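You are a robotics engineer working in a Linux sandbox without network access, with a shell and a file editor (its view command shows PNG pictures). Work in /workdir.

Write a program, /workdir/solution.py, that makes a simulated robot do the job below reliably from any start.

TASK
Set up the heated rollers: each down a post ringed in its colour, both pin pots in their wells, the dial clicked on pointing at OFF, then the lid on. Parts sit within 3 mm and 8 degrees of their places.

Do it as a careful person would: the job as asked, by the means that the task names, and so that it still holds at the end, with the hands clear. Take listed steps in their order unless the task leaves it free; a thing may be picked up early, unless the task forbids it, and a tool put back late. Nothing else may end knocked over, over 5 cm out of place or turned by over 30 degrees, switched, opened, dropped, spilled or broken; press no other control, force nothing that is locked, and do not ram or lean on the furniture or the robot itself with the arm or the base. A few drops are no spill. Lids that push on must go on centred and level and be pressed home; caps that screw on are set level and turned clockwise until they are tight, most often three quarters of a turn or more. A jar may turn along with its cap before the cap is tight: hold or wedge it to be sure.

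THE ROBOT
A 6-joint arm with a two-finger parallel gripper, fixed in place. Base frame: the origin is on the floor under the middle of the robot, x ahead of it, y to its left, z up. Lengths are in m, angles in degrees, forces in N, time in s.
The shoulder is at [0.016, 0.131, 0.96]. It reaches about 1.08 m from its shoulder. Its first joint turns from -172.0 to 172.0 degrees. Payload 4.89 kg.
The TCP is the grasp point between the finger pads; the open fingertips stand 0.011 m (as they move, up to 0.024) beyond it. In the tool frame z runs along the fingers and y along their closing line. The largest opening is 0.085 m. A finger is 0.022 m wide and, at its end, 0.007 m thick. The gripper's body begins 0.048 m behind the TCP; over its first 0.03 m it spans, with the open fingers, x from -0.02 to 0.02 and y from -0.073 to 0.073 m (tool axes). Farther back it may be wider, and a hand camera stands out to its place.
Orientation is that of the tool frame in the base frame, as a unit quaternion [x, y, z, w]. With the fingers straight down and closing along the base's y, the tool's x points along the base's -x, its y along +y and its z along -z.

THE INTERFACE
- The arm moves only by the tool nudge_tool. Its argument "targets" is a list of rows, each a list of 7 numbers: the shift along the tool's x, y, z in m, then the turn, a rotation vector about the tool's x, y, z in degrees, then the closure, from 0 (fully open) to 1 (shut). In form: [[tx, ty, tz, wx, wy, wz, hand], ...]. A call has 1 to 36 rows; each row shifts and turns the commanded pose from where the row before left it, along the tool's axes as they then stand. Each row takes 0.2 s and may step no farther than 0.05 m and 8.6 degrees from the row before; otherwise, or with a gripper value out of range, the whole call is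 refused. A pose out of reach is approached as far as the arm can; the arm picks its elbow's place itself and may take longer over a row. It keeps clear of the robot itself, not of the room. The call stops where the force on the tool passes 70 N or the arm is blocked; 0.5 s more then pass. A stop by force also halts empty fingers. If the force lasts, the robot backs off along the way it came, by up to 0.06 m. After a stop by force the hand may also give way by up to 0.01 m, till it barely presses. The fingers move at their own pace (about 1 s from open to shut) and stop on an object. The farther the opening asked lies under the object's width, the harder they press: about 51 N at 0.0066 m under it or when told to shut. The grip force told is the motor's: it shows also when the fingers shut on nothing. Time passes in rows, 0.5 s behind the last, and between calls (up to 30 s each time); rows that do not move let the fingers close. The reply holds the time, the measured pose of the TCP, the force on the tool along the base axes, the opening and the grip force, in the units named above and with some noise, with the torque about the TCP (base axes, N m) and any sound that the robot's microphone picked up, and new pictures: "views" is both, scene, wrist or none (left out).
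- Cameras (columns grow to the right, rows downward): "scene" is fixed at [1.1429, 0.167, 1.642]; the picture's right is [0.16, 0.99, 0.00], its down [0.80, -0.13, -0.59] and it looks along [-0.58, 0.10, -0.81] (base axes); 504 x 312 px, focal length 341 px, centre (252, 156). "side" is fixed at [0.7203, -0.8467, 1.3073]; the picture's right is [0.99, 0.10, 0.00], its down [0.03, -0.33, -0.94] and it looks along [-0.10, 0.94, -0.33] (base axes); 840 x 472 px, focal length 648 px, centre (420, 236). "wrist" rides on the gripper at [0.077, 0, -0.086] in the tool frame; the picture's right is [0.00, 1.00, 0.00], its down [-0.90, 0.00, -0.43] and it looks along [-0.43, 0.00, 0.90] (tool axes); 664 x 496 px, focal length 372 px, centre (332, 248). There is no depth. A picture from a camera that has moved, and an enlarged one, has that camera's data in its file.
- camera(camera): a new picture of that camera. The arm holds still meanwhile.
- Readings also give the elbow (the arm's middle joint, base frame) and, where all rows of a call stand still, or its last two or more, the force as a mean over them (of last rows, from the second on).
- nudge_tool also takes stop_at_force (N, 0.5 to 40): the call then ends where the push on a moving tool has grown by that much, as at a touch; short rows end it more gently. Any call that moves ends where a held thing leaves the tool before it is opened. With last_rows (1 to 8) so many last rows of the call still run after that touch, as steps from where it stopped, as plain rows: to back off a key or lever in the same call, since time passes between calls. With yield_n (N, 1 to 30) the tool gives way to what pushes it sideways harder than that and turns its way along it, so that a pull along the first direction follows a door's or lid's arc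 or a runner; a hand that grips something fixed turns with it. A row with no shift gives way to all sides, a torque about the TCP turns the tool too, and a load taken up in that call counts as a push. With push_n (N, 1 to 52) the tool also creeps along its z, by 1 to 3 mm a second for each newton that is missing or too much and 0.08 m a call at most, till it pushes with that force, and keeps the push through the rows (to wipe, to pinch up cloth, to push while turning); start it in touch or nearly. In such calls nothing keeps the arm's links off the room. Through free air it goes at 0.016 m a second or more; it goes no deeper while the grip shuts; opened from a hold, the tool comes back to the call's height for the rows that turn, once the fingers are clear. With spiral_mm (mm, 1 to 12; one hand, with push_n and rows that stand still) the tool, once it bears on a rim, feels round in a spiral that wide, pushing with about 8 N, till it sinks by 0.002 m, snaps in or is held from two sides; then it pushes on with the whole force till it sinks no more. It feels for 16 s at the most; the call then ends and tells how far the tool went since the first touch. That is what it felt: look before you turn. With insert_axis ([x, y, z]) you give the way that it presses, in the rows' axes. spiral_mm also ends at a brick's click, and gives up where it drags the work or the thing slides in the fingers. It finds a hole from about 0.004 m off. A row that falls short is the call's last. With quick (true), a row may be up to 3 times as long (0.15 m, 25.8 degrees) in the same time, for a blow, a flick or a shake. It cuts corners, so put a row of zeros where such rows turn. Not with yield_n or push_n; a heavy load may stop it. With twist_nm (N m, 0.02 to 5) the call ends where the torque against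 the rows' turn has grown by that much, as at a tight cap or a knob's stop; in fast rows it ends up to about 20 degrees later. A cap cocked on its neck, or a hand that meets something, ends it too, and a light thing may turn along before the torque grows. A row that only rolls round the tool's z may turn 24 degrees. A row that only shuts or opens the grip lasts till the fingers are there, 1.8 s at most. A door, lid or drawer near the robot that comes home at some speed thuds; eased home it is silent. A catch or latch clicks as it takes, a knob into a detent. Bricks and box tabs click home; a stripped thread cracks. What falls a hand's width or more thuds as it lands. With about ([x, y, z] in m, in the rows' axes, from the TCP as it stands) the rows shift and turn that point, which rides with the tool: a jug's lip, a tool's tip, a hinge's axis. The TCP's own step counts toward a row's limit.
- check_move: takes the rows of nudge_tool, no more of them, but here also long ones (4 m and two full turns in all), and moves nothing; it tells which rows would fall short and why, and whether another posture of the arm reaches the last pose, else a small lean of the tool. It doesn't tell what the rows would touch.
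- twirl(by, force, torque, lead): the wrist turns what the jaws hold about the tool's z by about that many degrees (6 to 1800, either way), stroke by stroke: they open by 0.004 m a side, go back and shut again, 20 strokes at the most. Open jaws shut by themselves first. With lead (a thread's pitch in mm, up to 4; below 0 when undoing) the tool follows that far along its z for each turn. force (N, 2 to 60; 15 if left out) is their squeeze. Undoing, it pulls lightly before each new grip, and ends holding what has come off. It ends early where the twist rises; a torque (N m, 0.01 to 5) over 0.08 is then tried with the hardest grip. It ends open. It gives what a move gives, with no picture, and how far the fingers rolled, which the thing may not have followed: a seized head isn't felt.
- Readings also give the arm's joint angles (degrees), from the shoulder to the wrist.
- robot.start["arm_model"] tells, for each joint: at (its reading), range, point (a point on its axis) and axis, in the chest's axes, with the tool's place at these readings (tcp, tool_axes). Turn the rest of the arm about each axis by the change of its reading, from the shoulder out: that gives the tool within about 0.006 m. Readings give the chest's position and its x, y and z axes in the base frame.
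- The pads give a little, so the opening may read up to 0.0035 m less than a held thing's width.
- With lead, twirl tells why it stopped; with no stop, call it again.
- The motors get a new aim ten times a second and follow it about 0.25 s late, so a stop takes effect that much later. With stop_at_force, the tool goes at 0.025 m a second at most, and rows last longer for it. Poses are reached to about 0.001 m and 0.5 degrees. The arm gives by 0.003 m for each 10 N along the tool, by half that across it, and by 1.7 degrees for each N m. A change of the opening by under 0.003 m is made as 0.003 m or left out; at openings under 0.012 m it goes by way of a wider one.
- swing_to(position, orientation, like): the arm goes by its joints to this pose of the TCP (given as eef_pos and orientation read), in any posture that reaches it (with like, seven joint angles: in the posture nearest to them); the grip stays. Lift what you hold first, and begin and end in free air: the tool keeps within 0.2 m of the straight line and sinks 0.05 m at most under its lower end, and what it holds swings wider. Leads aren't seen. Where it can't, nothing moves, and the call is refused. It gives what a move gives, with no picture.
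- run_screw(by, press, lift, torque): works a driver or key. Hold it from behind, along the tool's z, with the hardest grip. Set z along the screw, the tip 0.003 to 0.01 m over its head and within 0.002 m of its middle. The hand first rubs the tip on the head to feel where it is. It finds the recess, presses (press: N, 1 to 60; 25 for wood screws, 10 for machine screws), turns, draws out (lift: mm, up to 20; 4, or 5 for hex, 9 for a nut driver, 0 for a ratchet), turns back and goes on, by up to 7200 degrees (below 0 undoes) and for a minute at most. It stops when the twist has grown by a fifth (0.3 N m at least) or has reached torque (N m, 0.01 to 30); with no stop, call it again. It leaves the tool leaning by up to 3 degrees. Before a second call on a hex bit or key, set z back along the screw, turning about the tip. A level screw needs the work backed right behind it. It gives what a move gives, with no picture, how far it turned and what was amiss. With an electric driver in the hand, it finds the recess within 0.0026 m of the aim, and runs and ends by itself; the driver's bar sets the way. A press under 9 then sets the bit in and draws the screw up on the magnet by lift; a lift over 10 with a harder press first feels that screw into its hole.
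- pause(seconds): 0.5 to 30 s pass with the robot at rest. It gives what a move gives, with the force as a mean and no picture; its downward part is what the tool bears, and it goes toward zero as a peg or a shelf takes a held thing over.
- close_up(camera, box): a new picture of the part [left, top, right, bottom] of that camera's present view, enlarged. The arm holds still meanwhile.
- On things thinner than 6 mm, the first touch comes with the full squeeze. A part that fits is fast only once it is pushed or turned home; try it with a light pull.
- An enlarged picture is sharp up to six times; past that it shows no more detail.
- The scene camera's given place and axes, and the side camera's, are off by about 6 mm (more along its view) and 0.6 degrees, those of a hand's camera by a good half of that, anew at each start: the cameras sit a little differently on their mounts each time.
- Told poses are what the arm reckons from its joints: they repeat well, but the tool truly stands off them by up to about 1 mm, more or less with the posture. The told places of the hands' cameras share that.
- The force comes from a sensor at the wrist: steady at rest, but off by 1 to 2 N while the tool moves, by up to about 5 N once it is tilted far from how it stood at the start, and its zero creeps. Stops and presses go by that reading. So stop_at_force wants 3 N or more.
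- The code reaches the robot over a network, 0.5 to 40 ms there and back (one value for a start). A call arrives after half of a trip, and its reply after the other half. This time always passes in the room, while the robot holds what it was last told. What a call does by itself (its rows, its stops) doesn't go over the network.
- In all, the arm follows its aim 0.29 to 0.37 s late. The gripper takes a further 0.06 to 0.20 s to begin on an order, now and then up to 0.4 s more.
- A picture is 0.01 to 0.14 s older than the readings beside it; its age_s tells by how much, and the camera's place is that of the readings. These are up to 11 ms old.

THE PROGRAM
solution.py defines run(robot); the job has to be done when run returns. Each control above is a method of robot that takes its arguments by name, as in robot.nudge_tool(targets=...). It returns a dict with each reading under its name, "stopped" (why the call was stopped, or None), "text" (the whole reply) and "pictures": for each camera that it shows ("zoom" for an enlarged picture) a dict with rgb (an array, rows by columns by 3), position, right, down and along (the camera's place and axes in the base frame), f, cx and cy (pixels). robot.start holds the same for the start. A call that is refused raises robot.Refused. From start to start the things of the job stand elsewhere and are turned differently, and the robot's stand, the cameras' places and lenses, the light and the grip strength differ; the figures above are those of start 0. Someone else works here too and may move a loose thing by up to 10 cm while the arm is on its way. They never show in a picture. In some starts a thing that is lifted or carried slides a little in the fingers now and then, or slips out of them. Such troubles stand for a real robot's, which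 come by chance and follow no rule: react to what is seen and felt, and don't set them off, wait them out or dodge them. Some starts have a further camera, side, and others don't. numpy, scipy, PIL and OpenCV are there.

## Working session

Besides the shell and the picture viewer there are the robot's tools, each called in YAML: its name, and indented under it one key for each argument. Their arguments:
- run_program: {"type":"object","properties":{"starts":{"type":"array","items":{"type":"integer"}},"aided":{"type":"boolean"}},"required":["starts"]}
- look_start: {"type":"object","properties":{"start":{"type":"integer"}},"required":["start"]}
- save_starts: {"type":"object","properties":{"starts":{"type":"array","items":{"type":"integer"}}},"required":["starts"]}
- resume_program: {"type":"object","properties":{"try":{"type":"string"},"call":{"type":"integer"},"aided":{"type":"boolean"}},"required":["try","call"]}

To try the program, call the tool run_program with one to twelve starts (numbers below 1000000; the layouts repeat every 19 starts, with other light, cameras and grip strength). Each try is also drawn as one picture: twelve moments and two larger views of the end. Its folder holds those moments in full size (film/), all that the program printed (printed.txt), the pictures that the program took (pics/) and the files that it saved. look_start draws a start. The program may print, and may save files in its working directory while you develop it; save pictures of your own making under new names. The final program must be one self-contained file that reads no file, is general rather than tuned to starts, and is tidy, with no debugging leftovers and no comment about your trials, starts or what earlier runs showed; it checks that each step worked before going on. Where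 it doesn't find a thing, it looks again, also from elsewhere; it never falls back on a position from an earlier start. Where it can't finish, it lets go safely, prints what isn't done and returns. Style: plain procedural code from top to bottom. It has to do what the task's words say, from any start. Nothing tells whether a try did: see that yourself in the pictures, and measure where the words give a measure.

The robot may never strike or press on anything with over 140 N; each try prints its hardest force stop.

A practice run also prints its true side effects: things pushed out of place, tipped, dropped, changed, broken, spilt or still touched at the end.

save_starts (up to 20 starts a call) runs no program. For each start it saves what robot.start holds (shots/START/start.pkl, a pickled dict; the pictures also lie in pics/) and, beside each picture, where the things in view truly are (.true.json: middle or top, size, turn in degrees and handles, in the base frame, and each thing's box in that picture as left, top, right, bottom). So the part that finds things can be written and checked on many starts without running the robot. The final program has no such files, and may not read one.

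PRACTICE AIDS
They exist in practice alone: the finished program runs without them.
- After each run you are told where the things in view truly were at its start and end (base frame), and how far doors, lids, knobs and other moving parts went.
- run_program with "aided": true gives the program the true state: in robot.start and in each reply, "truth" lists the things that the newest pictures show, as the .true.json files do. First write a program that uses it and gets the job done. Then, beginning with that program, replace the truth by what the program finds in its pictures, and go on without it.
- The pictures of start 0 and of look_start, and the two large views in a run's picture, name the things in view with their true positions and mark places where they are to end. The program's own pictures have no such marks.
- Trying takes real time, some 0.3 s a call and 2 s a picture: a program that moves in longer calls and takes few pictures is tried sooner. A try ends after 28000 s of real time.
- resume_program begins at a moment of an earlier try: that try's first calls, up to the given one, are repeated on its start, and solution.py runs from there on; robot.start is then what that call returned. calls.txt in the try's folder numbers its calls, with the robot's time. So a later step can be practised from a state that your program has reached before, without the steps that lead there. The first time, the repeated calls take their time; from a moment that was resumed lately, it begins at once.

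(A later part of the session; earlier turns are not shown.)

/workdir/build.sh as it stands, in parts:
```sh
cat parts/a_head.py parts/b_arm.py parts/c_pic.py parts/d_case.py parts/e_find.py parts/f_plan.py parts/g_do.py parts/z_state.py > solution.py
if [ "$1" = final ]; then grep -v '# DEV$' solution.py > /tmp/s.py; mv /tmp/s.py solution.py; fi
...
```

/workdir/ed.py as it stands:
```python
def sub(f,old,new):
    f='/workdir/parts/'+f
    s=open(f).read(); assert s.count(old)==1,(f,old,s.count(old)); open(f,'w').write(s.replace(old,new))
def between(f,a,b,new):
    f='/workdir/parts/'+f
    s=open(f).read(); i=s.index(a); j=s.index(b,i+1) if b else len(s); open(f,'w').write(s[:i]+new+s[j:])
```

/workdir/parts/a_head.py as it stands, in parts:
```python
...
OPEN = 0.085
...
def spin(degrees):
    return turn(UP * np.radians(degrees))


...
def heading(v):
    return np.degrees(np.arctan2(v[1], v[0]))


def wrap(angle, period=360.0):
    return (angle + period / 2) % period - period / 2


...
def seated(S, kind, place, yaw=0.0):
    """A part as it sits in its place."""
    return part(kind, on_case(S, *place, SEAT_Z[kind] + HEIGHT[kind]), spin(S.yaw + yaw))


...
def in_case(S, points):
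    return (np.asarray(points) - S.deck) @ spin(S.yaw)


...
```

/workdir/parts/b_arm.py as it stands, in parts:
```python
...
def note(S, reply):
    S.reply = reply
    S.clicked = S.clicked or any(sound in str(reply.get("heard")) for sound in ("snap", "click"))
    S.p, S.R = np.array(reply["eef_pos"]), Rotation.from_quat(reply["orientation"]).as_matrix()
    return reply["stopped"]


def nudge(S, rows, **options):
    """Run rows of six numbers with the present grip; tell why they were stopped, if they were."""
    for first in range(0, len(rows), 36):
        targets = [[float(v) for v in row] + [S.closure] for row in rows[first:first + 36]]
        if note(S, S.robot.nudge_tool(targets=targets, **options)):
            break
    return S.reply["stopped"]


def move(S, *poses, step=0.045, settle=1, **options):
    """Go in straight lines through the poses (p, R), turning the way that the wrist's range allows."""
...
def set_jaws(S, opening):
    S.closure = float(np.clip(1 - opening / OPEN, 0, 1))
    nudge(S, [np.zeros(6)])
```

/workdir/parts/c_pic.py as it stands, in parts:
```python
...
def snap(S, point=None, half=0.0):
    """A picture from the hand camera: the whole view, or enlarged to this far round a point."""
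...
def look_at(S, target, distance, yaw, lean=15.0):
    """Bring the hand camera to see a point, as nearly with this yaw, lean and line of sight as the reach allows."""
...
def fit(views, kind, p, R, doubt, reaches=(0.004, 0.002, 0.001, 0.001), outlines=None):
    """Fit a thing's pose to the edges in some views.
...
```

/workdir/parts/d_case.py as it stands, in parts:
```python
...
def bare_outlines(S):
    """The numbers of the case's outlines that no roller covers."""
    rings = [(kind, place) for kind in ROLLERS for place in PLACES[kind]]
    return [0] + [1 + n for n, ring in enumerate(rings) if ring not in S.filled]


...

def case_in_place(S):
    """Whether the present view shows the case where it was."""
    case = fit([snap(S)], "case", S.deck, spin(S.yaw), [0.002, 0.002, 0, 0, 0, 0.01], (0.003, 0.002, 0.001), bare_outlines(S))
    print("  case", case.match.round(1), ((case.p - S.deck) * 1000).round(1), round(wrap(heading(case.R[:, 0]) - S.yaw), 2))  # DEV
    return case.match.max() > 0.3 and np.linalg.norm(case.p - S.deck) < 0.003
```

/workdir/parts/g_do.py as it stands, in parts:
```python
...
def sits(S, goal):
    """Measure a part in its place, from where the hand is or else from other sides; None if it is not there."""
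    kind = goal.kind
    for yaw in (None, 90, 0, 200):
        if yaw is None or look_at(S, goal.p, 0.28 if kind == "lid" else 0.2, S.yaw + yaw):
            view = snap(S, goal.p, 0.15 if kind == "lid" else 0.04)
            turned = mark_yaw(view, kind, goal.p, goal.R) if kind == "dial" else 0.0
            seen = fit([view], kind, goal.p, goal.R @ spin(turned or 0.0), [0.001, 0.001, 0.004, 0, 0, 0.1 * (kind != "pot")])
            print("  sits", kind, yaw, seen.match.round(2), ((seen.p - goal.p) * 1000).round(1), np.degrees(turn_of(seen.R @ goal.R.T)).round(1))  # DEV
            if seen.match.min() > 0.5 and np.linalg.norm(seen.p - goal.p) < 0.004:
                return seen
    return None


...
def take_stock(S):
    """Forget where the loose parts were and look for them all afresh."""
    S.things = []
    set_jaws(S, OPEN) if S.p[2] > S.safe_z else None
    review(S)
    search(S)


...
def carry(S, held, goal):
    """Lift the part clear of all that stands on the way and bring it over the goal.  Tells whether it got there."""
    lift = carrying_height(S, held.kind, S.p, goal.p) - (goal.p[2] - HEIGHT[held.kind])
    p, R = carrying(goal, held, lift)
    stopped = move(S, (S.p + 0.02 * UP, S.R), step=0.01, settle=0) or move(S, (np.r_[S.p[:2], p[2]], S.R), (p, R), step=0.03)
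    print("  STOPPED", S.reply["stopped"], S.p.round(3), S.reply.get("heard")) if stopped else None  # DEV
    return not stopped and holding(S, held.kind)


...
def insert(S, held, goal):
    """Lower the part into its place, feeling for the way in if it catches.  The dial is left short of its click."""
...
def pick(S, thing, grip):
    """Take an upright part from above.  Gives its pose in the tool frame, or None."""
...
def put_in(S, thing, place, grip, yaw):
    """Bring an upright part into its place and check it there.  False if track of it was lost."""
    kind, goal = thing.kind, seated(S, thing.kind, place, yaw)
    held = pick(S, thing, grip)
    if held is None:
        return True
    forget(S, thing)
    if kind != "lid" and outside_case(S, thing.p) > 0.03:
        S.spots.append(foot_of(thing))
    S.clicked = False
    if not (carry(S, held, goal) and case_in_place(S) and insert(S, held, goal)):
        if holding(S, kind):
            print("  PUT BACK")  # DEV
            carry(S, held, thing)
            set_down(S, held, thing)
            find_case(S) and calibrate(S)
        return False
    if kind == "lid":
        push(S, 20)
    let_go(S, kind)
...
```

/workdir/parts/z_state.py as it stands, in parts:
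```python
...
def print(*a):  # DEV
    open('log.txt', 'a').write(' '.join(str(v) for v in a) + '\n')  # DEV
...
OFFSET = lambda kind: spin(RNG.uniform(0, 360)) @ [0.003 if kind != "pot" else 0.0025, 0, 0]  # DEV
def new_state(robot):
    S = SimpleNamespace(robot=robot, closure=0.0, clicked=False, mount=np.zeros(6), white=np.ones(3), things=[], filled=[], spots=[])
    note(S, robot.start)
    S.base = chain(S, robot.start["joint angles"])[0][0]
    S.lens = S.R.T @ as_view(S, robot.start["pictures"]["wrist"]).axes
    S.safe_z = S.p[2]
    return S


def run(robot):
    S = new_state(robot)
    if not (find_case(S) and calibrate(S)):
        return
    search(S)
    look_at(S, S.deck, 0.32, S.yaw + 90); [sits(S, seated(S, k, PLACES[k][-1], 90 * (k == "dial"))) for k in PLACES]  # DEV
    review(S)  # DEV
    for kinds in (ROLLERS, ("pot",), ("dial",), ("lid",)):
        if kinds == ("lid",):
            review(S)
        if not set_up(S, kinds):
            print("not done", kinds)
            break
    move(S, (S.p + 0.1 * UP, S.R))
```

run_program:
  starts: [13,17]

```text
start 13: the program ran to its end; ended at 659 s after 423 calls; force stops 0; side effects: none; picture: runs/010_start13/film.png
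truly, at the start (base frame, m): large roller middle [0.682, 0.265, 0.799], turned -20.0 degrees; large roller middle [0.731, 0.215, 0.799], turned -85.0 degrees; large roller middle [0.83, 0.215, 0.799], turned 25.0 degrees; large roller middle [0.394, 0.553, 0.799], turned -35.0 degrees; medium roller middle [0.406, 0.63, 0.799], turned 89.0 degrees; medium roller middle [0.345, 0.602, 0.799], turned 0.0 degrees; medium roller middle [0.746, 0.349, 0.799], turned 110.0 degrees; medium roller middle [0.788, 0.282, 0.799], turned -90.0 degrees; small roller middle [0.285, 0.541, 0.799], turned -48.0 degrees; small roller middle [0.781, 0.166, 0.799], turned -75.0 degrees; pin pot middle [0.345, 0.503, 0.79], turned -45.0 degrees; pin pot middle [0.739, 0.098, 0.79], turned 101.0 degrees; roller lid middle [0.243, 0.698, 0.817], turned 45.0 degrees; heat dial middle [0.682, 0.166, 0.776], turned -95.0 degrees; roller case middle [0.539, 0.412, 0.811], turned -45.0 degrees; craft board middle [0.505, 0.435, 0.764], turned -45.0 degrees
truly, at the end (base frame, m): large roller middle [0.537, 0.487, 0.84], turned -46.0 degrees; large roller middle [0.574, 0.451, 0.84], turned -47.0 degrees; large roller middle [0.611, 0.414, 0.84], turned -46.0 degrees; large roller middle [0.501, 0.524, 0.84], turned -45.0 degrees; medium roller middle [0.5, 0.451, 0.84], turned 135.0 degrees; medium roller middle [0.464, 0.487, 0.84], turned -45.0 degrees; medium roller middle [0.537, 0.414, 0.84], turned 133.0 degrees; medium roller middle [0.574, 0.377, 0.84], turned -45.0 degrees; small roller middle [0.463, 0.414, 0.84], turned -45.0 degrees; small roller middle [0.501, 0.377, 0.84], turned -45.0 degrees; pin pot middle [0.427, 0.45, 0.831], turned -88.0 degrees; pin pot middle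 [0.537, 0.34, 0.831], turned 102.0 degrees; roller lid middle [0.519, 0.431, 0.851], turned -45.0 degrees; heat dial middle [0.594, 0.301, 0.811], turned -45.0 degrees; roller case middle [0.54, 0.411, 0.811], turned -45.0 degrees; craft board middle [0.506, 0.434, 0.764], turned -45.0 degrees
truly, parts that move: face brush head turns from 0 (shut) to 360 (open) degrees: 0 at the start, 0 to 0 on the way, 0 at the end; palette lid turns from 0 (shut) to 115 (open) degrees: -0 at the start, -0 to -0 on the way, -0 at the end; right bench drawer slides from 0 (shut) to 280 (open) mm: 0 at the start, 0 to 0 on the way, 0 at the end; face brush button slides from 0 (shut) to 2 (open) mm: -0 at the start, -0 to -0 on the way, -0 at the end

start 17: the program ran to its end; ended at 773 s after 491 calls; force stops 0; side effects: none; picture: runs/010_start17/film.png
truly, at the start (base frame, m): large roller middle [0.67, 0.077, 0.799], turned 4.0 degrees; large roller middle [0.734, 0.051, 0.799], turned 47.0 degrees; large roller middle [0.856, 0.073, 0.799], turned 171.0 degrees; large roller middle [0.37, 0.378, 0.799], turned -27.0 degrees; medium roller middle [0.463, 0.536, 0.788], turned -12.0 degrees; medium roller middle [0.308, 0.434, 0.799], turned -169.0 degrees; medium roller middle [0.77, 0.19, 0.799], turned -101.0 degrees; medium roller middle [0.759, 0.12, 0.799], turned -120.0 degrees; small roller middle [0.234, 0.422, 0.799], turned 43.0 degrees; small roller middle [0.786, -0.018, 0.799], turned 78.0 degrees; pin pot middle [0.308, 0.351, 0.79], turned -128.0 degrees; pin pot middle [0.733, -0.06, 0.79], turned 16.0 degrees; roller lid middle [0.234, 0.576, 0.817], turned 136.0 degrees; heat dial middle [0.653, 0.001, 0.776], turned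 126.0 degrees; roller case middle [0.539, 0.27, 0.811], turned -45.0 degrees
truly, at the end (base frame, m): large roller middle [0.535, 0.349, 0.84], turned -46.0 degrees; large roller middle [0.572, 0.312, 0.84], turned 139.0 degrees; large roller middle [0.609, 0.276, 0.84], turned 134.0 degrees; large roller middle [0.498, 0.385, 0.84], turned -45.0 degrees; medium roller middle [0.572, 0.239, 0.84], turned -46.0 degrees; medium roller middle [0.461, 0.348, 0.84], turned 136.0 degrees; medium roller middle [0.535, 0.275, 0.84], turned -46.0 degrees; medium roller middle [0.498, 0.312, 0.84], turned -42.0 degrees; small roller middle [0.461, 0.275, 0.84], turned -44.0 degrees; small roller middle [0.498, 0.239, 0.84], turned 134.0 degrees; pin pot middle [0.536, 0.202, 0.831], turned -156.0 degrees; pin pot middle [0.424, 0.311, 0.831], turned 32.0 degrees; roller lid middle [0.516, 0.292, 0.851], turned -45.0 degrees; heat dial middle [0.592, 0.163, 0.811], turned -43.0 degrees; roller case middle [0.538, 0.272, 0.811], turned -45.0 degrees; craft board middle [0.506, 0.295, 0.764], turned -45.0 degrees
truly, parts that move: face brush head turns from 0 (shut) to 360 (open) degrees: 0 at the start, 0 to 0 on the way, 0 at the end; left bench drawer slides from 0 (shut) to 280 (open) mm: 0 at the start, 0 to 0 on the way, 0 at the end; palette lid turns from 0 (shut) to 115 (open) degrees: -0 at the start, -0 to -0 on the way, -0 at the end; right bench drawer slides from 0 (shut) to 280 (open) mm: 0 at the start, 0 to 0 on the way, 0 at the end; face brush button slides from 0 (shut) to 2 (open) mm: -0 at the start, -0 to -0 on the way, -0 at the end
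```

```bash
cd /workdir && grep -v "search\|inspect\|above\|grip \| hand" runs/010_start13/log.txt | cut -c1-260 | awk 'NR<=32 || /push|spiral|SLID|review|dial|pressed|PUT|TAKE|^lid/' ; echo; grep "case\|down" runs/010_start17/log.txt | cut -c1-100 | paste - - | cut -c1-170 | head -20
```

```text
calib 8 [0.83 0.93 0.92 0.93 0.92 0.9  0.92 0.92 0.9  0.87 0.86] [ -2.12  -2.63 -10.37] [-0.14  0.15 -0.12] [0.5173 0.4327 0.8093] -44.86
  sits pink None [0.06 0.05] [-0.1  0.3 -0.8] [ 0.  0. -1.]
  sits pink 90 [0.28 0.25] [-0.9  0.4 -3.6] [ 0.   0.  -1.3]
  sits pink 0 [0.28 0.05] [ 0.1 -1.1 -2. ] [0.  0.  0.2]
  sits pink 200 [0.28 0.2 ] [-1.2 -0.2 -1.7] [0.  0.  0.8]
  sits teal None [0.03 0.34] [-0.4 -0.6  3.1] [ 0.   0.  -0.3]
  sits teal 90 [0.39 0.33] [-0.7 -0.  -3.1] [ 0.   0.  -0.4]
  sits teal 0 [0.39 0.03] [-0.4  0.7 -3.9] [ 0.  0. -0.]
  sits teal 200 [0.38 0.19] [-0.3  0.5 -2.1] [0.  0.  0.7]
  sits yellow None [0.06 0.28] [ 0.7  0.1 -3.9] [ 0.  0. -0.]
  sits yellow 90 [1.  0.2] [-0.4 -0.6 -7.7] [ 0.   0.  -0.1]
  sits yellow 0 [1.   0.08] [-1.3  0.3 -7.8] [0.  0.  3.8]
  sits yellow 200 [1.   0.45] [ 1.   0.2 -7.7] [ 0.   0.  -0.1]
  sits pot None [0.53] [-0.1  0.3  3.1] [0. 0. 0.]
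  sits dial None [0.16 0.  ] [-0.2  0.1 -1.4] [0.  0.  0.5]
  sits dial 90 [0.16 0.03] [0.2 0.5 1.1] [ 0.   0.  -0.1]
  sits dial 0 [0.11 0.05] [ 0.4  0.6 -0.3] [0.  0.  0.6]
  sits dial 200 [0.06 0.06] [0.1 0.3 0.9] [ 0.   0.  -0.1]
  sits lid None [0.06 0.33] [-0.6 -0.9  1.2] [ 0.   0.  -0.5]
  sits lid 90 [0.06 0.08] [ 0.1 -0.4  0.4] [0.  0.  0.7]
  sits lid 0 [0.06 0.06] [-0.2 -0.   0.9] [ 0.   0.  -0.4]
  sits lid 200 [0.11 0.06] [-0.2  0.   0.8] [ 0.   0.  -1.1]
  review 0 [('pink', array([ 0.235, -0.004, -0.011]), 0), ('pink', array([ 0.305, -0.004, -0.01 ]), 0), ('pink', array([ 0.375,  0.066, -0.011]), 0), ('teal', array([ 0.298,  0.083, -0.013]), 0), ('teal', array([ 0.22 ,  0.101, -0.013]), 0), ('yellow', array([
  review 0 [('pink', array([ 0.235, -0.004, -0.011]), 0), ('pink', array([ 0.305, -0.004, -0.01 ]), 0), ('pink', array([ 0.375,  0.066, -0.011]), 0), ('teal', array([ 0.298,  0.083, -0.013]), 0), ('teal', array([ 0.22 ,  0.101, -0.013]), 0), ('yellow', array([
yellow [0.284 0.539 0.796] 131
  case [0.7 0.6 0.  0.  0.5 0.8 0.2 0.5 0.8 0.9 0.8] [-0.   0.3  0. ] 0.01
  down -0.6 True [0.4, -0.5, 1.3] None
  sits yellow None [0.67 1.  ] [-0.5  0.5 -0.9] [ 0.   0.  -0.5]
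pink [0.394 0.552 0.799] 162
  case [0.8 0.8 0.9 0.9 0.9 1.  0.9 0.9 0.9 0.8] [0.  0.2 0. ] 0.01
  down 44.0 True [0.0, -0.4, 1.9] None
  push 10 {'spiral_mm': 3} [0.5001 0.525  0.8677] [-0.2, -0.4, 1.3] None stopped in row 12: it sank and bears again, or is held from two sides; the commanded pose is now the measured one
  after spiral [-0.7  2.4 -2.3] [-0.1, -0.4, 0.5]
  push 10 {'spiral_mm': 3} [0.4626 0.4879 0.868 ] [-0.5, -0.3, 1.0] None stopped in row 12: it sank and bears again, or is held from two sides; the commanded pose is now the measured one
  after spiral [-0.9 -1.9 -0.2] [-0.4, -0.4, 0.7]
  push 10 {'spiral_mm': 3} [0.5731 0.4513 0.8678] [-0.3, 0.3, 1.3] None stopped in row 12: it sank and bears again, or is held from two sides; the commanded pose is now the measured one
  after spiral [ 3.8 -3.2 -2.7] [-0.1, -0.7, 0.8]
  push 10 {'spiral_mm': 3} [0.4995 0.4512 0.8683] [-0.7, -0.7, 0.9] None stopped in row 12: it sank and bears again, or is held from two sides; the commanded pose is now the measured one
  after spiral [ 2.8 -1.  -0.3] [-0.7, -0.4, 0.3]
  push 10 {'spiral_mm': 3} [0.4994 0.3774 0.8682] [0.1, -0.2, 1.3] None stopped in row 12: it sank and bears again, or is held from two sides; the commanded pose is now the measured one
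  after spiral [-1.2  2.4 -0.5] [0.1, -0.2, 0.2]
  push 10 {'spiral_mm': 3} [0.535  0.4147 0.8679] [-0.5, -0.4, 1.4] None stopped in row 12: it sank and bears again, or is held from two sides; the commanded pose is now the measured one
  after spiral [ 4.1 -1.8 -2.3] [-0.3, -0.4, 0.9]
  push 10 {'spiral_mm': 3} [0.572  0.3777 0.867 ] [0.1, -0.1, 1.6] None stopped in row 12: it sank and bears again, or is held from two sides; the commanded pose is now the measured one
  after spiral [ 5.8  0.7 -3.3] [0.0, -0.2, 1.2]
  push 10 {'spiral_mm': 3} [0.4261 0.4497 0.855 ] [0.1, 0.6, 0.8] None stopped in row 12: it sank and bears again, or is held from two sides; the commanded pose is now the measured one
  after spiral [ 3.   1.6 -2. ] [0.5, -0.1, 0.5]
  push 10 {'spiral_mm': 3} [0.5354 0.3398 0.8558] [0.8, 0.7, 1.7] None stopped in row 12: it sank and bears again, or is held from two sides; the commanded pose is now the measured one
  after spiral [ 2.3 -0.7 -0.6] [0.0, 0.3, 0.9]
dial [0.682 0.165 0.778] 556
  push 10 {'spiral_mm': 3} [0.5935 0.3011 0.8305] [0.3, 0.2, 3.2] None stopped in row 12: it sank and bears again, or is held from two sides; the commanded pose is now the measured one
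  after spiral [ 2.5 -2.8  2.8] [-0.2, 0.3, 0.6]
  sits dial None [0.95 1.  ] [ 0.4 -0.9  2.4] [ 0.   0.  -0.4]
  touch dial [ 1.1 -0.1  2.2] False
  push 20 {} [0.5942 0.3013 0.8447] [-3.8, -1.7, 19.0] None chest axes: [[1.0, 0.0, 0.0005], [0.0, 1.0, 0.0002], [-0.0005, -0.0002, 1.0]]
  push 35 {} [0.5938 0.3011 0.8434] [-7.7, -2.4, 34.8] snap heard: snap
  pressed [ 1.2 -0.3  0.9] True
  sits dial None [0.98 1.  ] [ 0.4 -0.9  1. ] [ 0.   0.  -0.3]
  review 13 [('lid', array([-0.384, -0.007,  0.004]), 0)]
  review doubts pink (-0.078, 0.052) False
  review doubts teal (-0.078, 0.0) False
  review 13 [('lid', array([-0.384, -0.007,  0.004]), 0)]
lid [0.24  0.699 0.814] 621
  push 20 {} [0.519  0.4303 0.9066] [-3.5, -2.1, 18.8] None chest axes: [[1.0, 0.0, 0.0004], [0.0, 1.0, 0.0003], [-0.0004, -0.0003, 1.0]]

  case [0.4 0.9 0.9 0.5 0.3 0.9 0.8 0.  0.  0.9 0.6] [-0.1  0.2  0. ] -0.04	  down 0.0 True [0.6, 0.5, 1.8] None
  case [0.5 0.7 0.8 0.9 0.8 0.9 0.9 0.9 0.8 0.7] [ 0.2 -0.1  0. ] 0.02	  down -2.6 False [-0.9, 0.4, 4.0] None
  case [0.6 0.9 0.9 0.9 0.8 0.8 0.9 0.9 0.9] [ 0.2 -0.   0. ] 0.03	  down 5.3 True [-3.0, -2.2, 0.0] None
  case [0.4 0.9 0.5 0.1 0.9 0.9 0.9 0.9] [-1.5  1.7  0. ] 0.42	  down 43.7 True [0.4, 0.6, 1.0] None
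  case [0.7 0.7 1.  0.9 0.9 1.  0.8] [-1.9  2.   0. ] 0.36	  down -2.0 False [-1.4, 0.3, 5.1] None
  case [0.7 0.9 0.8 0.8 0.9 1. ] [-1.7  2.   0. ] 0.45	  down 42.6 True [0.8, -0.1, 1.7] None
  case [0.6 0.  0.4 0.5 0.8] [-2.   1.4  0. ] 0.4	  down 45.5 True [0.5, 0.1, 0.4] None
  case [0.6 0.  0.8 0.7] [-1.9  1.7  0. ] 0.41	  down 14.1 True [3.6, 2.0, -0.6] None
  case [0.6 0.9 1. ] [-1.8  1.8  0. ] 0.46	  down 43.2 True [1.3, 0.6, 1.0] None
  down -1.4 True [1.5, -0.8, 3.4] None	  case [0.5 0.8] [-2.   1.5  0. ] 0.39
  down 44.2 True [1.0, 1.3, 0.4] None	  case [0.6] [-2.7  2.   0. ] 0.36
  down -1.8 True [0.7, 0.5, 1.6] None	  case [0.6] [-0.3  0.3  0. ] -0.01
  down 10.1 True [0.8, -0.1, 0.5] None	  case [0.5] [ 0.2 -0.7  0. ] -0.01
  down 8.4 True [0.5, 0.4, -0.3] None	  case [0.5] [ 0.2 -0.4  0. ] 0.02
  down 10.5 True [1.6, 0.3, -0.7] None	  case [0.6] [-0.2  0.1  0. ] 0.08
  down 0.7 True [1.1, -0.2, -1.5] None	
```

```bash
cd /workdir
grep -h "sits lid None" runs/010*/log.txt | tail -3; python3 - <<'E'
from ed import *
between('d_case.py','def case_in_place',None,'''def follow_case(S):
    """Measure the case in the present view and follow a small shift of it.  False if it is not about where it was."""
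    outlines = bare_outlines(S)
    case = fit([snap(S)], "case", S.deck, spin(S.yaw), [0.002, 0.002, 0, 0, 0, 0.01], (0.004, 0.002, 0.001), outlines)
    print("  case", case.match.round(1), ((case.p - S.deck) * 1000).round(1), round(wrap(heading(case.R[:, 0]) - S.yaw), 2))  # DEV
    shift = np.linalg.norm(case.p - S.deck)
    if case.match.max() < 0.3 or shift > 0.005:
        return False
    if shift > (0.0007 if (case.match > 0.6).sum() > 2 else 0.0017):
        S.deck, S.yaw = case.p, heading(case.R[:, 0])
    return True


''')
G='g_do.py'
sub(G,'''    if not (carry(S, held, goal) and case_in_place(S) and insert(S, held, goal)):
''','''    arrived = carry(S, held, seated(S, kind, place, yaw)) and follow_case(S)
    goal = seated(S, kind, place, yaw)
    if not (arrived and insert(S, held, goal)):
''')
sub(G,'''    kind, goal = thing.kind, seated(S, thing.kind, place, yaw)
    held = pick(S, thing, grip)
''','''    kind, held = thing.kind, pick(S, thing, grip)
''')
sub(G,'''    set_jaws(S, OPEN) if S.p[2] > S.safe_z else None
''','''    move(S, (np.r_[S.p[:2], max(S.p[2], S.safe_z)], S.R))
    set_jaws(S, OPEN)
''')
sub(G,'''if seen.match.min() > 0.5 and np.linalg.norm(seen.p - goal.p) < 0.004:''','''if seen.match.min() > 0.5 and seen.match.max() > 0.65 and np.linalg.norm(seen.p - goal.p) < 0.004:''')
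sub(G,'''    stopped = move(S, (S.p + 0.02''','''    S.count = getattr(S, "count", 0) + 1; S.drop = 2 if S.count in DROPS else 0  # DEV
    stopped = move(S, (S.p + 0.02''')
sub('b_arm.py','''    for first in range(0, len(rows), 36):
''','''    S.drop = getattr(S, "drop", 0) - 1  # DEV
    if S.drop == 0:  # DEV
        at = int(np.random.default_rng(int(S.reply["time"] * 10)).uniform(0, 1) * len(rows))  # DEV
        note(S, S.robot.nudge_tool(targets=[[float(v) for v in row] + [S.closure - 0.25 * (i >= at)] for i, row in enumerate(list(rows[:at + 2]) + [np.zeros(6)] * 2)][:36]))  # DEV
        print("  INDUCED DROP", at, len(rows), in_case(S, S.p).round(3)); S.closure -= 0.25  # DEV
        return "dropped"  # DEV
    for first in range(0, len(rows), 36):
''')
between('z_state.py','RNG =','def new_state','''OFFSET = lambda kind: 0.0  # DEV
DROPS = (2, 7, 13, 16)  # DEV
''')
between('z_state.py','    look_at(S, S.deck, 0.32','    for kinds','')
E
bash build.sh
```

```text
  sits lid None [0.92 0.73] [ 0.8 -2.4  0. ] [0.  0.  0.1]
  sits lid None [0.11 0.12] [ 0.1  0.2 -0.3] [0.  0.  0.7]
  sits lid None [0.92 0.69] [ 0.7 -1.6  0.2] [0. 0. 0.]
```

run_program:
  starts: [1,2,3,5,6,11]

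```text
start 1: the program ran to its end; ended at 775 s after 446 calls; force stops 0; side effects: none; picture: runs/011_start1/film.png
truly, at the start (base frame, m): large roller middle [0.693, 0.342, 0.799], turned 57.0 degrees; large roller middle [0.786, 0.349, 0.799], turned -80.0 degrees; large roller middle [0.896, 0.285, 0.799], turned 141.0 degrees; large roller middle [0.43, 0.659, 0.799], turned -35.0 degrees; medium roller middle [0.492, 0.748, 0.799], turned 171.0 degrees; medium roller middle [0.421, 0.783, 0.799], turned -78.0 degrees; medium roller middle [0.805, 0.427, 0.799], turned -60.0 degrees; medium roller middle [0.861, 0.38, 0.799], turned -12.0 degrees; small roller middle [0.305, 0.671, 0.799], turned -53.0 degrees; small roller middle [0.828, 0.298, 0.799], turned 46.0 degrees; pin pot middle [0.351, 0.598, 0.79], turned 53.0 degrees; pin pot middle [0.808, 0.204, 0.79], turned -89.0 degrees; roller lid middle [0.278, 0.804, 0.817], turned 45.0 degrees; heat dial middle [0.696, 0.24, 0.776], turned -118.0 degrees
truly, at the end (base frame, m): large roller middle [0.606, 0.557, 0.84], turned -46.0 degrees; large roller middle [0.57, 0.593, 0.84], turned -46.0 degrees; large roller middle [0.643, 0.521, 0.84], turned 134.0 degrees; large roller middle [0.533, 0.629, 0.84], turned -44.0 degrees; medium roller middle [0.57, 0.519, 0.84], turned 136.0 degrees; medium roller middle [0.534, 0.556, 0.84], turned -45.0 degrees; medium roller middle [0.496, 0.593, 0.84], turned -45.0 degrees; medium roller middle [0.607, 0.484, 0.84], turned -47.0 degrees; small roller middle [0.335, 0.697, 0.78], turned -51.0 degrees; small roller middle [0.496, 0.519, 0.84], turned 135.0 degrees; pin pot middle [0.351, 0.598, 0.79], turned 53.0 degrees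; pin pot middle [0.808, 0.204, 0.79], turned -89.0 degrees; roller lid middle [0.278, 0.804, 0.817], turned 45.0 degrees; heat dial middle [0.696, 0.24, 0.776], turned -118.0 degrees; nail polish cap middle [0.353, 0.934, 0.799], turned -43.0 degrees; tool pot middle [0.414, 0.923, 0.81], turned -45.0 degrees
truly, parts that move: face brush head turns from 0 (shut) to 360 (open) degrees: 0 at the start, 0 to 0 on the way, 0 at the end; palette lid turns from 0 (shut) to 115 (open) degrees: -0 at the start, -0 to -0 on the way, -0 at the end; left bench drawer slides from 0 (shut) to 280 (open) mm: 0 at the start, 0 to 0 on the way, 0 at the end; right bench drawer slides from 0 (shut) to 280 (open) mm: 0 at the start, 0 to 0 on the way, 0 at the end

start 2: the program ran to its end; ended at 733 s after 452 calls; force stops 0; side effects: none; picture: runs/011_start2/film.png
truly, at the start (base frame, m): large roller middle [0.565, 0.214, 0.799], turned -80.0 degrees; large roller middle [0.625, 0.18, 0.799], turned -85.0 degrees; large roller middle [0.801, 0.237, 0.778], turned 131.0 degrees; large roller middle [0.301, 0.554, 0.799], turned 106.0 degrees; medium roller middle [0.34, 0.592, 0.799], turned 135.0 degrees; medium roller middle [0.271, 0.609, 0.799], turned 137.0 degrees; medium roller middle [0.625, 0.279, 0.799], turned -60.0 degrees; medium roller middle [0.675, 0.229, 0.799], turned 40.0 degrees; small roller middle [0.181, 0.471, 0.799], turned -10.0 degrees; small roller middle [0.721, 0.147, 0.799], turned -27.0 degrees; pin pot middle [0.221, 0.439, 0.79], turned -117.0 degrees; pin pot middle [0.592, 0.063, 0.79], turned -62.0 degrees; roller lid middle [0.12, 0.681, 0.817], turned 130.0 degrees; heat dial middle [0.576, 0.13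, 0.776], turned -95.0 degrees; roller case middle [0.433, 0.377, 0.811], turned -45.0 degrees; face brush head middle [0.781, 0.448, 0.874], turned to 0.0 degrees (shut 0.0, open 360.0)
truly, at the end (base frame, m): large roller middle [0.393, 0.49, 0.84], turned -45.0 degrees; large roller middle [0.431, 0.453, 0.84], turned -45.0 degrees; large roller middle [0.504, 0.379, 0.84], turned -43.0 degrees; large roller middle [0.468, 0.416, 0.84], turned 137.0 degrees; medium roller middle [0.393, 0.416, 0.84], turned 134.0 degrees; medium roller middle [0.423, 0.411, 0.84], turned -161.0 degrees; medium roller middle [0.356, 0.453, 0.84], turned -45.0 degrees; medium roller middle [0.43, 0.379, 0.84], turned 135.0 degrees; small roller middle [0.357, 0.379, 0.84], turned -45.0 degrees; small roller middle [0.393, 0.343, 0.84], turned -45.0 degrees; pin pot middle [0.221, 0.439, 0.79], turned -117.0 degrees; pin pot middle [0.592, 0.063, 0.79], turned -62.0 degrees; roller lid middle [0.119, 0.681, 0.817], turned 130.0 degrees; heat dial middle [0.576, 0.13, 0.776], turned -95.0 degrees; roller case middle [0.433, 0.376, 0.811], turned -45.0 degrees; craft board middle [0.399, 0.399, 0.764], turned -45.0 degrees
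truly, parts that move: face brush head turns from 0 (shut) to 360 (open) degrees: 0 at the start, 0 to 0 on the way, 0 at the end; mask pump slides from 0 (shut) to 11 (open) mm: -0 at the start, -0 to -0 on the way, -0 at the end; glass cleaner trigger turns from 0 (shut) to 22 (open) degrees: -0 at the start, -0 to -0 on the way, -0 at the end; palette lid turns from 0 (shut) to 115 (open) degrees: -0 at the start, -0 to -0 on the way, -0 at the end; hair dryer switch slides from 0 (shut) to 11 (open) mm: 0 at the start, 0 to 0 on the way, 0 at the end; jewellery bath lid turns from 0 (shut) to 100 (open) degrees: -0 at the start, -0 to -0 on the way, -0 at the end; jewellery bath button slides from 0 (shut) to 2 (open) mm: -0 at the start, -0 to -0 on the way, -0 at the end; right bench drawer slides from 0 (shut) to 280 (open) mm: 0 at the start, 0 to 0 on the way, 0 at the end

start 3: the program ran to its end; ended at 1479 s after 865 calls; force stops 0; side effects: none; picture: runs/011_start3/film.png
truly, at the start (base frame, m): large roller middle [0.699, 0.275, 0.799], turned 151.0 degrees; large roller middle [0.767, 0.251, 0.799], turned -85.0 degrees; large roller middle [0.907, 0.232, 0.799], turned -91.0 degrees; large roller middle [0.43, 0.588, 0.799], turned -35.0 degrees; medium roller middle [0.492, 0.673, 0.799], turned -53.0 degrees; medium roller middle [0.354, 0.603, 0.799], turned -42.0 degrees; medium roller middle [0.841, 0.38, 0.778], turned 155.0 degrees; medium roller middle [0.824, 0.282, 0.799], turned -127.0 degrees; small roller middle [0.298, 0.595, 0.799], turned 28.0 degrees; small roller middle [0.827, 0.17, 0.799], turned -18.0 degrees; pin pot middle [0.346, 0.528, 0.79], turned -39.0 degrees; pin pot middle [0.771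, 0.091, 0.79], turned 161.0 degrees; roller lid middle [0.243, 0.78, 0.817], turned 136.0 degrees; heat dial middle [0.719, 0.182, 0.776], turned 179.0 degrees
truly, at the end (base frame, m): large roller middle [0.534, 0.56, 0.84], turned 135.0 degrees; large roller middle [0.57, 0.523, 0.84], turned -46.0 degrees; large roller middle [0.644, 0.45, 0.84], turned 135.0 degrees; large roller middle [0.607, 0.487, 0.84], turned -49.0 degrees; medium roller middle [0.534, 0.486, 0.84], turned -44.0 degrees; medium roller middle [0.497, 0.523, 0.84], turned -45.0 degrees; medium roller middle [0.609, 0.413, 0.84], turned -45.0 degrees; medium roller middle [0.57, 0.45, 0.84], turned -45.0 degrees; small roller middle [0.498, 0.45, 0.84], turned -45.0 degrees; small roller middle [0.534, 0.414, 0.84], turned -45.0 degrees; pin pot middle [0.46, 0.486, 0.831], turned -83.0 degrees; pin pot middle [0.571, 0.376, 0.831], turned 101.0 degrees; roller lid middle [0.553, 0.469, 0.851], turned -45.0 degrees; heat dial middle [0.628, 0.337, 0.811], turned -45.0 degrees; roller case middle [0.574, 0.447, 0.811], turned -45.0 degrees; craft board middle [0.541, 0.47, 0.764], turned -45.0 degrees
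truly, parts that move: face brush head turns from 0 (shut) to 360 (open) degrees: 0 at the start, 0 to 0 on the way, 0 at the end; glass cleaner trigger turns from 0 (shut) to 22 (open) degrees: -0 at the start, -0 to -0 on the way, -0 at the end; palette lid turns from 0 (shut) to 115 (open) degrees: -0 at the start, -0 to -0 on the way, -0 at the end; jewellery bath lid turns from 0 (shut) to 100 (open) degrees: -0 at the start, -0 to -0 on the way, -0 at the end; mask pump slides from 0 (shut) to 11 (open) mm: -0 at the start, -0 to -0 on the way, -0 at the end; left bench drawer slides from 0 (shut) to 280 (open) mm: 0 at the start, 0 to 0 on the way, 0 at the end; right bench drawer slides from 0 (shut) to 280 (open) mm: 0 at the start, 0 to 0 on the way, 0 at the end

start 5: the program ran to its end; ended at 989 s after 591 calls; force stops 0; side effects: none; picture: runs/011_start5/film.png
truly, at the start (base frame, m): large roller middle [0.611, 0.194, 0.799], turned -20.0 degrees; large roller middle [0.683, 0.163, 0.799], turned -109.0 degrees; large roller middle [0.761, 0.185, 0.799], turned -3.0 degrees; large roller middle [0.324, 0.482, 0.799], turned -35.0 degrees; medium roller middle [0.386, 0.549, 0.799], turned 36.0 degrees; medium roller middle [0.289, 0.583, 0.799], turned 124.0 degrees; medium roller middle [0.726, 0.321, 0.776], turned 134.0 degrees; medium roller middle [0.709, 0.216, 0.799], turned 155.0 degrees; small roller middle [0.206, 0.456, 0.799], turned 174.0 degrees; small roller middle [0.689, 0.076, 0.799], turned 139.0 degrees; pin pot middle [0.274, 0.432, 0.79], turned -45.0 degrees; pin pot middle [0.661, 0.046, 0.79], turned -45.0 degrees; roller lid middle [0.172, 0.628, 0.817], turned 45.0 degrees; heat dial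 middle [0.566, 0.092, 0.776], turned 174.0 degrees; roller case middle [0.468, 0.341, 0.811], turned -45.0 degrees; craft board middle [0.435, 0.364, 0.764], turned -45.0 degrees
truly, at the end (base frame, m): large roller middle [0.428, 0.454, 0.84], turned -45.0 degrees; large roller middle [0.465, 0.417, 0.84], turned -43.0 degrees; large roller middle [0.502, 0.381, 0.84], turned -49.0 degrees; large roller middle [0.342, 0.509, 0.786], turned 45.0 degrees; medium roller middle [0.429, 0.38, 0.84], turned 135.0 degrees; medium roller middle [0.392, 0.418, 0.84], turned 130.0 degrees; medium roller middle [0.502, 0.308, 0.84], turned 134.0 degrees; medium roller middle [0.466, 0.344, 0.84], turned 131.0 degrees; small roller middle [0.392, 0.345, 0.84], turned 134.0 degrees; small roller middle [0.428, 0.307, 0.84], turned 135.0 degrees; pin pot middle [0.274, 0.432, 0.79], turned -45.0 degrees; pin pot middle [0.661, 0.046, 0.79], turned -45.0 degrees; roller lid middle [0.192, 0.615, 0.817], turned 44.0 degrees; heat dial middle [0.566, 0.092, 0.776], turned 174.0 degrees; palette lid middle [0.43, 0.627, 0.773], turned to -0.0 degrees (shut 0.0, open 115.0); eyeshadow palette middle [0.43, 0.628, 0.764], turned -34.0 degrees
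truly, parts that move: face brush head turns from 0 (shut) to 360 (open) degrees: 0 at the start, 0 to 0 on the way, 0 at the end; mask pump slides from 0 (shut) to 11 (open) mm: -0 at the start, -0 to -0 on the way, -0 at the end; palette lid turns from 0 (shut) to 115 (open) degrees: -0 at the start, -0 to -0 on the way, -0 at the end; right bench drawer slides from 0 (shut) to 280 (open) mm: 0 at the start, 0 to 0 on the way, 0 at the end; face brush button slides from 0 (shut) to 2 (open) mm: -0 at the start, -0 to -0 on the way, -0 at the end

start 6: the program ran to its end; ended at 999 s after 581 calls; force stops 0; side effects: hr dial on the floor; picture: runs/011_start6/film.png
truly, at the start (base frame, m): large roller middle [0.674, 0.204, 0.799], turned 34.0 degrees; large roller middle [0.743, 0.149, 0.799], turned -52.0 degrees; large roller middle [0.899, 0.223, 0.783], turned -43.0 degrees; large roller middle [0.394, 0.482, 0.799], turned -35.0 degrees; medium roller middle [0.406, 0.562, 0.799], turned 59.0 degrees; medium roller middle [0.345, 0.531, 0.799], turned 0.0 degrees; medium roller middle [0.747, 0.258, 0.799], turned -22.0 degrees; medium roller middle [0.781, 0.194, 0.799], turned 40.0 degrees; small roller middle [0.295, 0.482, 0.799], turned 10.0 degrees; small roller middle [0.82, 0.081, 0.799], turned 43.0 degrees; pin pot middle [0.3, 0.415, 0.79], turned -144.0 degrees; pin pot middle [0.771, 0.035, 0.79], turned -38.0 degrees; roller lid middle [0.243, 0.628, 0.817], turned 45.0 degrees; heat dial middle [0.645, 0.13, 0.776], turned -140.0 degrees; roller case middle [0.539, 0.341, 0.811], turned -45.0 degrees
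truly, at the end (base frame, m): large roller middle [0.538, 0.419, 0.84], turned 135.0 degrees; large roller middle [0.575, 0.382, 0.84], turned -48.0 degrees; large roller middle [0.611, 0.345, 0.84], turned -47.0 degrees; large roller middle [0.501, 0.456, 0.84], turned -45.0 degrees; medium roller middle [0.501, 0.383, 0.84], turned -49.0 degrees; medium roller middle [0.464, 0.42, 0.84], turned -45.0 degrees; medium roller middle [0.537, 0.347, 0.84], turned -45.0 degrees; medium roller middle [0.574, 0.309, 0.84], turned 137.0 degrees; small roller middle [0.464, 0.346, 0.84], turned -45.0 degrees; small roller middle [0.5, 0.31, 0.84], turned 135.0 degrees; pin pot middle [0.427, 0.383, 0.831], turned 168.0 degrees; pin pot middle [0.537, 0.272, 0.831], turned 101.0 degrees; roller lid middle [0.245, 0.63, 0.817], turned 45.0 degrees; heat dial middle [1.693, -1.758, 0.008], turned 26.0 degrees; mask pump middle [1.012, 0.383, 0.907], slid to -0.0 (shut 0.0, open 0.011); soap pump middle [1.097, 0.341, 0.907], slid to -0.0 (shut 0.0, open 0.011)
truly, parts that move: face brush head turns from 0 (shut) to 360 (open) degrees: 0 at the start, 0 to 0 on the way, 0 at the end; mask pump slides from 0 (shut) to 11 (open) mm: -0 at the start, -0 to -0 on the way, -0 at the end; palette lid turns from 0 (shut) to 115 (open) degrees: -0 at the start, -0 to -0 on the way, -0 at the end; right bench drawer slides from 0 (shut) to 280 (open) mm: 0 at the start, 0 to 0 on the way, 0 at the end; glass cleaner trigger turns from 0 (shut) to 22 (open) degrees: -0 at the start, -0 to -0 on the way, -0 at the end; hair dryer switch slides from 0 (shut) to 11 (open) mm: 0 at the start, 0 to 0 on the way, 0 at the end; jewellery bath lid turns from 0 (shut) to 100 (open) degrees: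 -0 at the start, -0 to -0 on the way, -0 at the end; jewellery bath button slides from 0 (shut) to 2 (open) mm: -0 at the start, -0 to -0 on the way, -0 at the end

start 11: the program ran to its end; ended at 793 s after 471 calls; force stops 0; side effects: none; picture: runs/011_start11/film.png
truly, at the start (base frame, m): large roller middle [0.788, 0.23, 0.799], turned -20.0 degrees; large roller middle [0.838, 0.18, 0.799], turned -85.0 degrees; large roller middle [0.939, 0.135, 0.799], turned -119.0 degrees; large roller middle [0.5, 0.517, 0.799], turned -35.0 degrees; medium roller middle [0.55, 0.567, 0.799], turned -110.0 degrees; medium roller middle [0.47, 0.593, 0.799], turned 68.0 degrees; medium roller middle [0.857, 0.275, 0.799], turned -10.0 degrees; medium roller middle [0.887, 0.23, 0.799], turned 40.0 degrees; small roller middle [0.375, 0.512, 0.799], turned 58.0 degrees; small roller middle [0.885, 0.11, 0.799], turned 164.0 degrees; pin pot middle [0.443, 0.481, 0.79], turned -151.0 degrees; pin pot middle [0.846, 0.064, 0.79], turned -135.0 degrees; roller lid middle [0.316, 0.68, 0.817], turned -52.0 degrees; heat dial middle [0.782, 0.156, 0.776], turned 34.0 degrees
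truly, at the end (base frame, m): large roller middle [0.642, 0.453, 0.84], turned -47.0 degrees; large roller middle [0.679, 0.416, 0.84], turned -46.0 degrees; large roller middle [0.716, 0.379, 0.84], turned -41.0 degrees; large roller middle [0.605, 0.489, 0.84], turned -45.0 degrees; medium roller middle [0.605, 0.417, 0.84], turned -45.0 degrees; medium roller middle [0.569, 0.452, 0.84], turned 136.0 degrees; medium roller middle [0.643, 0.379, 0.84], turned 137.0 degrees; medium roller middle [0.679, 0.342, 0.84], turned 138.0 degrees; small roller middle [0.568, 0.38, 0.84], turned -50.0 degrees; small roller middle [0.605, 0.342, 0.84], turned 131.0 degrees; pin pot middle [0.474, 0.464, 0.783], turned -118.0 degrees; pin pot middle [0.531, 0.417, 0.831], turned -134.0 degrees; roller lid middle [0.316, 0.68, 0.817], turned -52.0 degrees; heat dial middle [0.782, 0.156, 0.776], turned 34.0 degrees; tool pot middle [0.484, 0.781, 0.81], turned -45.0 degrees; nail polish cap middle [0.423, 0.793, 0.799], turned -43.0 degrees
truly, parts that move: face brush head turns from 0 (shut) to 360 (open) degrees: 0 at the start, 0 to 0 on the way, 0 at the end; glass cleaner trigger turns from 0 (shut) to 22 (open) degrees: -0 at the start, -0 to -0 on the way, -0 at the end; left bench drawer slides from 0 (shut) to 280 (open) mm: 0 at the start, 0 to 0 on the way, 0 at the end; palette lid turns from 0 (shut) to 115 (open) degrees: -0 at the start, -0 to -0 on the way, -0 at the end; right bench drawer slides from 0 (shut) to 280 (open) mm: 0 at the start, 0 to 0 on the way, 0 at the end; jewellery bath lid turns from 0 (shut) to 100 (open) degrees: -0 at the start, -0 to -0 on the way, -0 at the end; mask pump slides from 0 (shut) to 11 (open) mm: -0 at the start, -0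 to -0 on the way, -0 at the end
```

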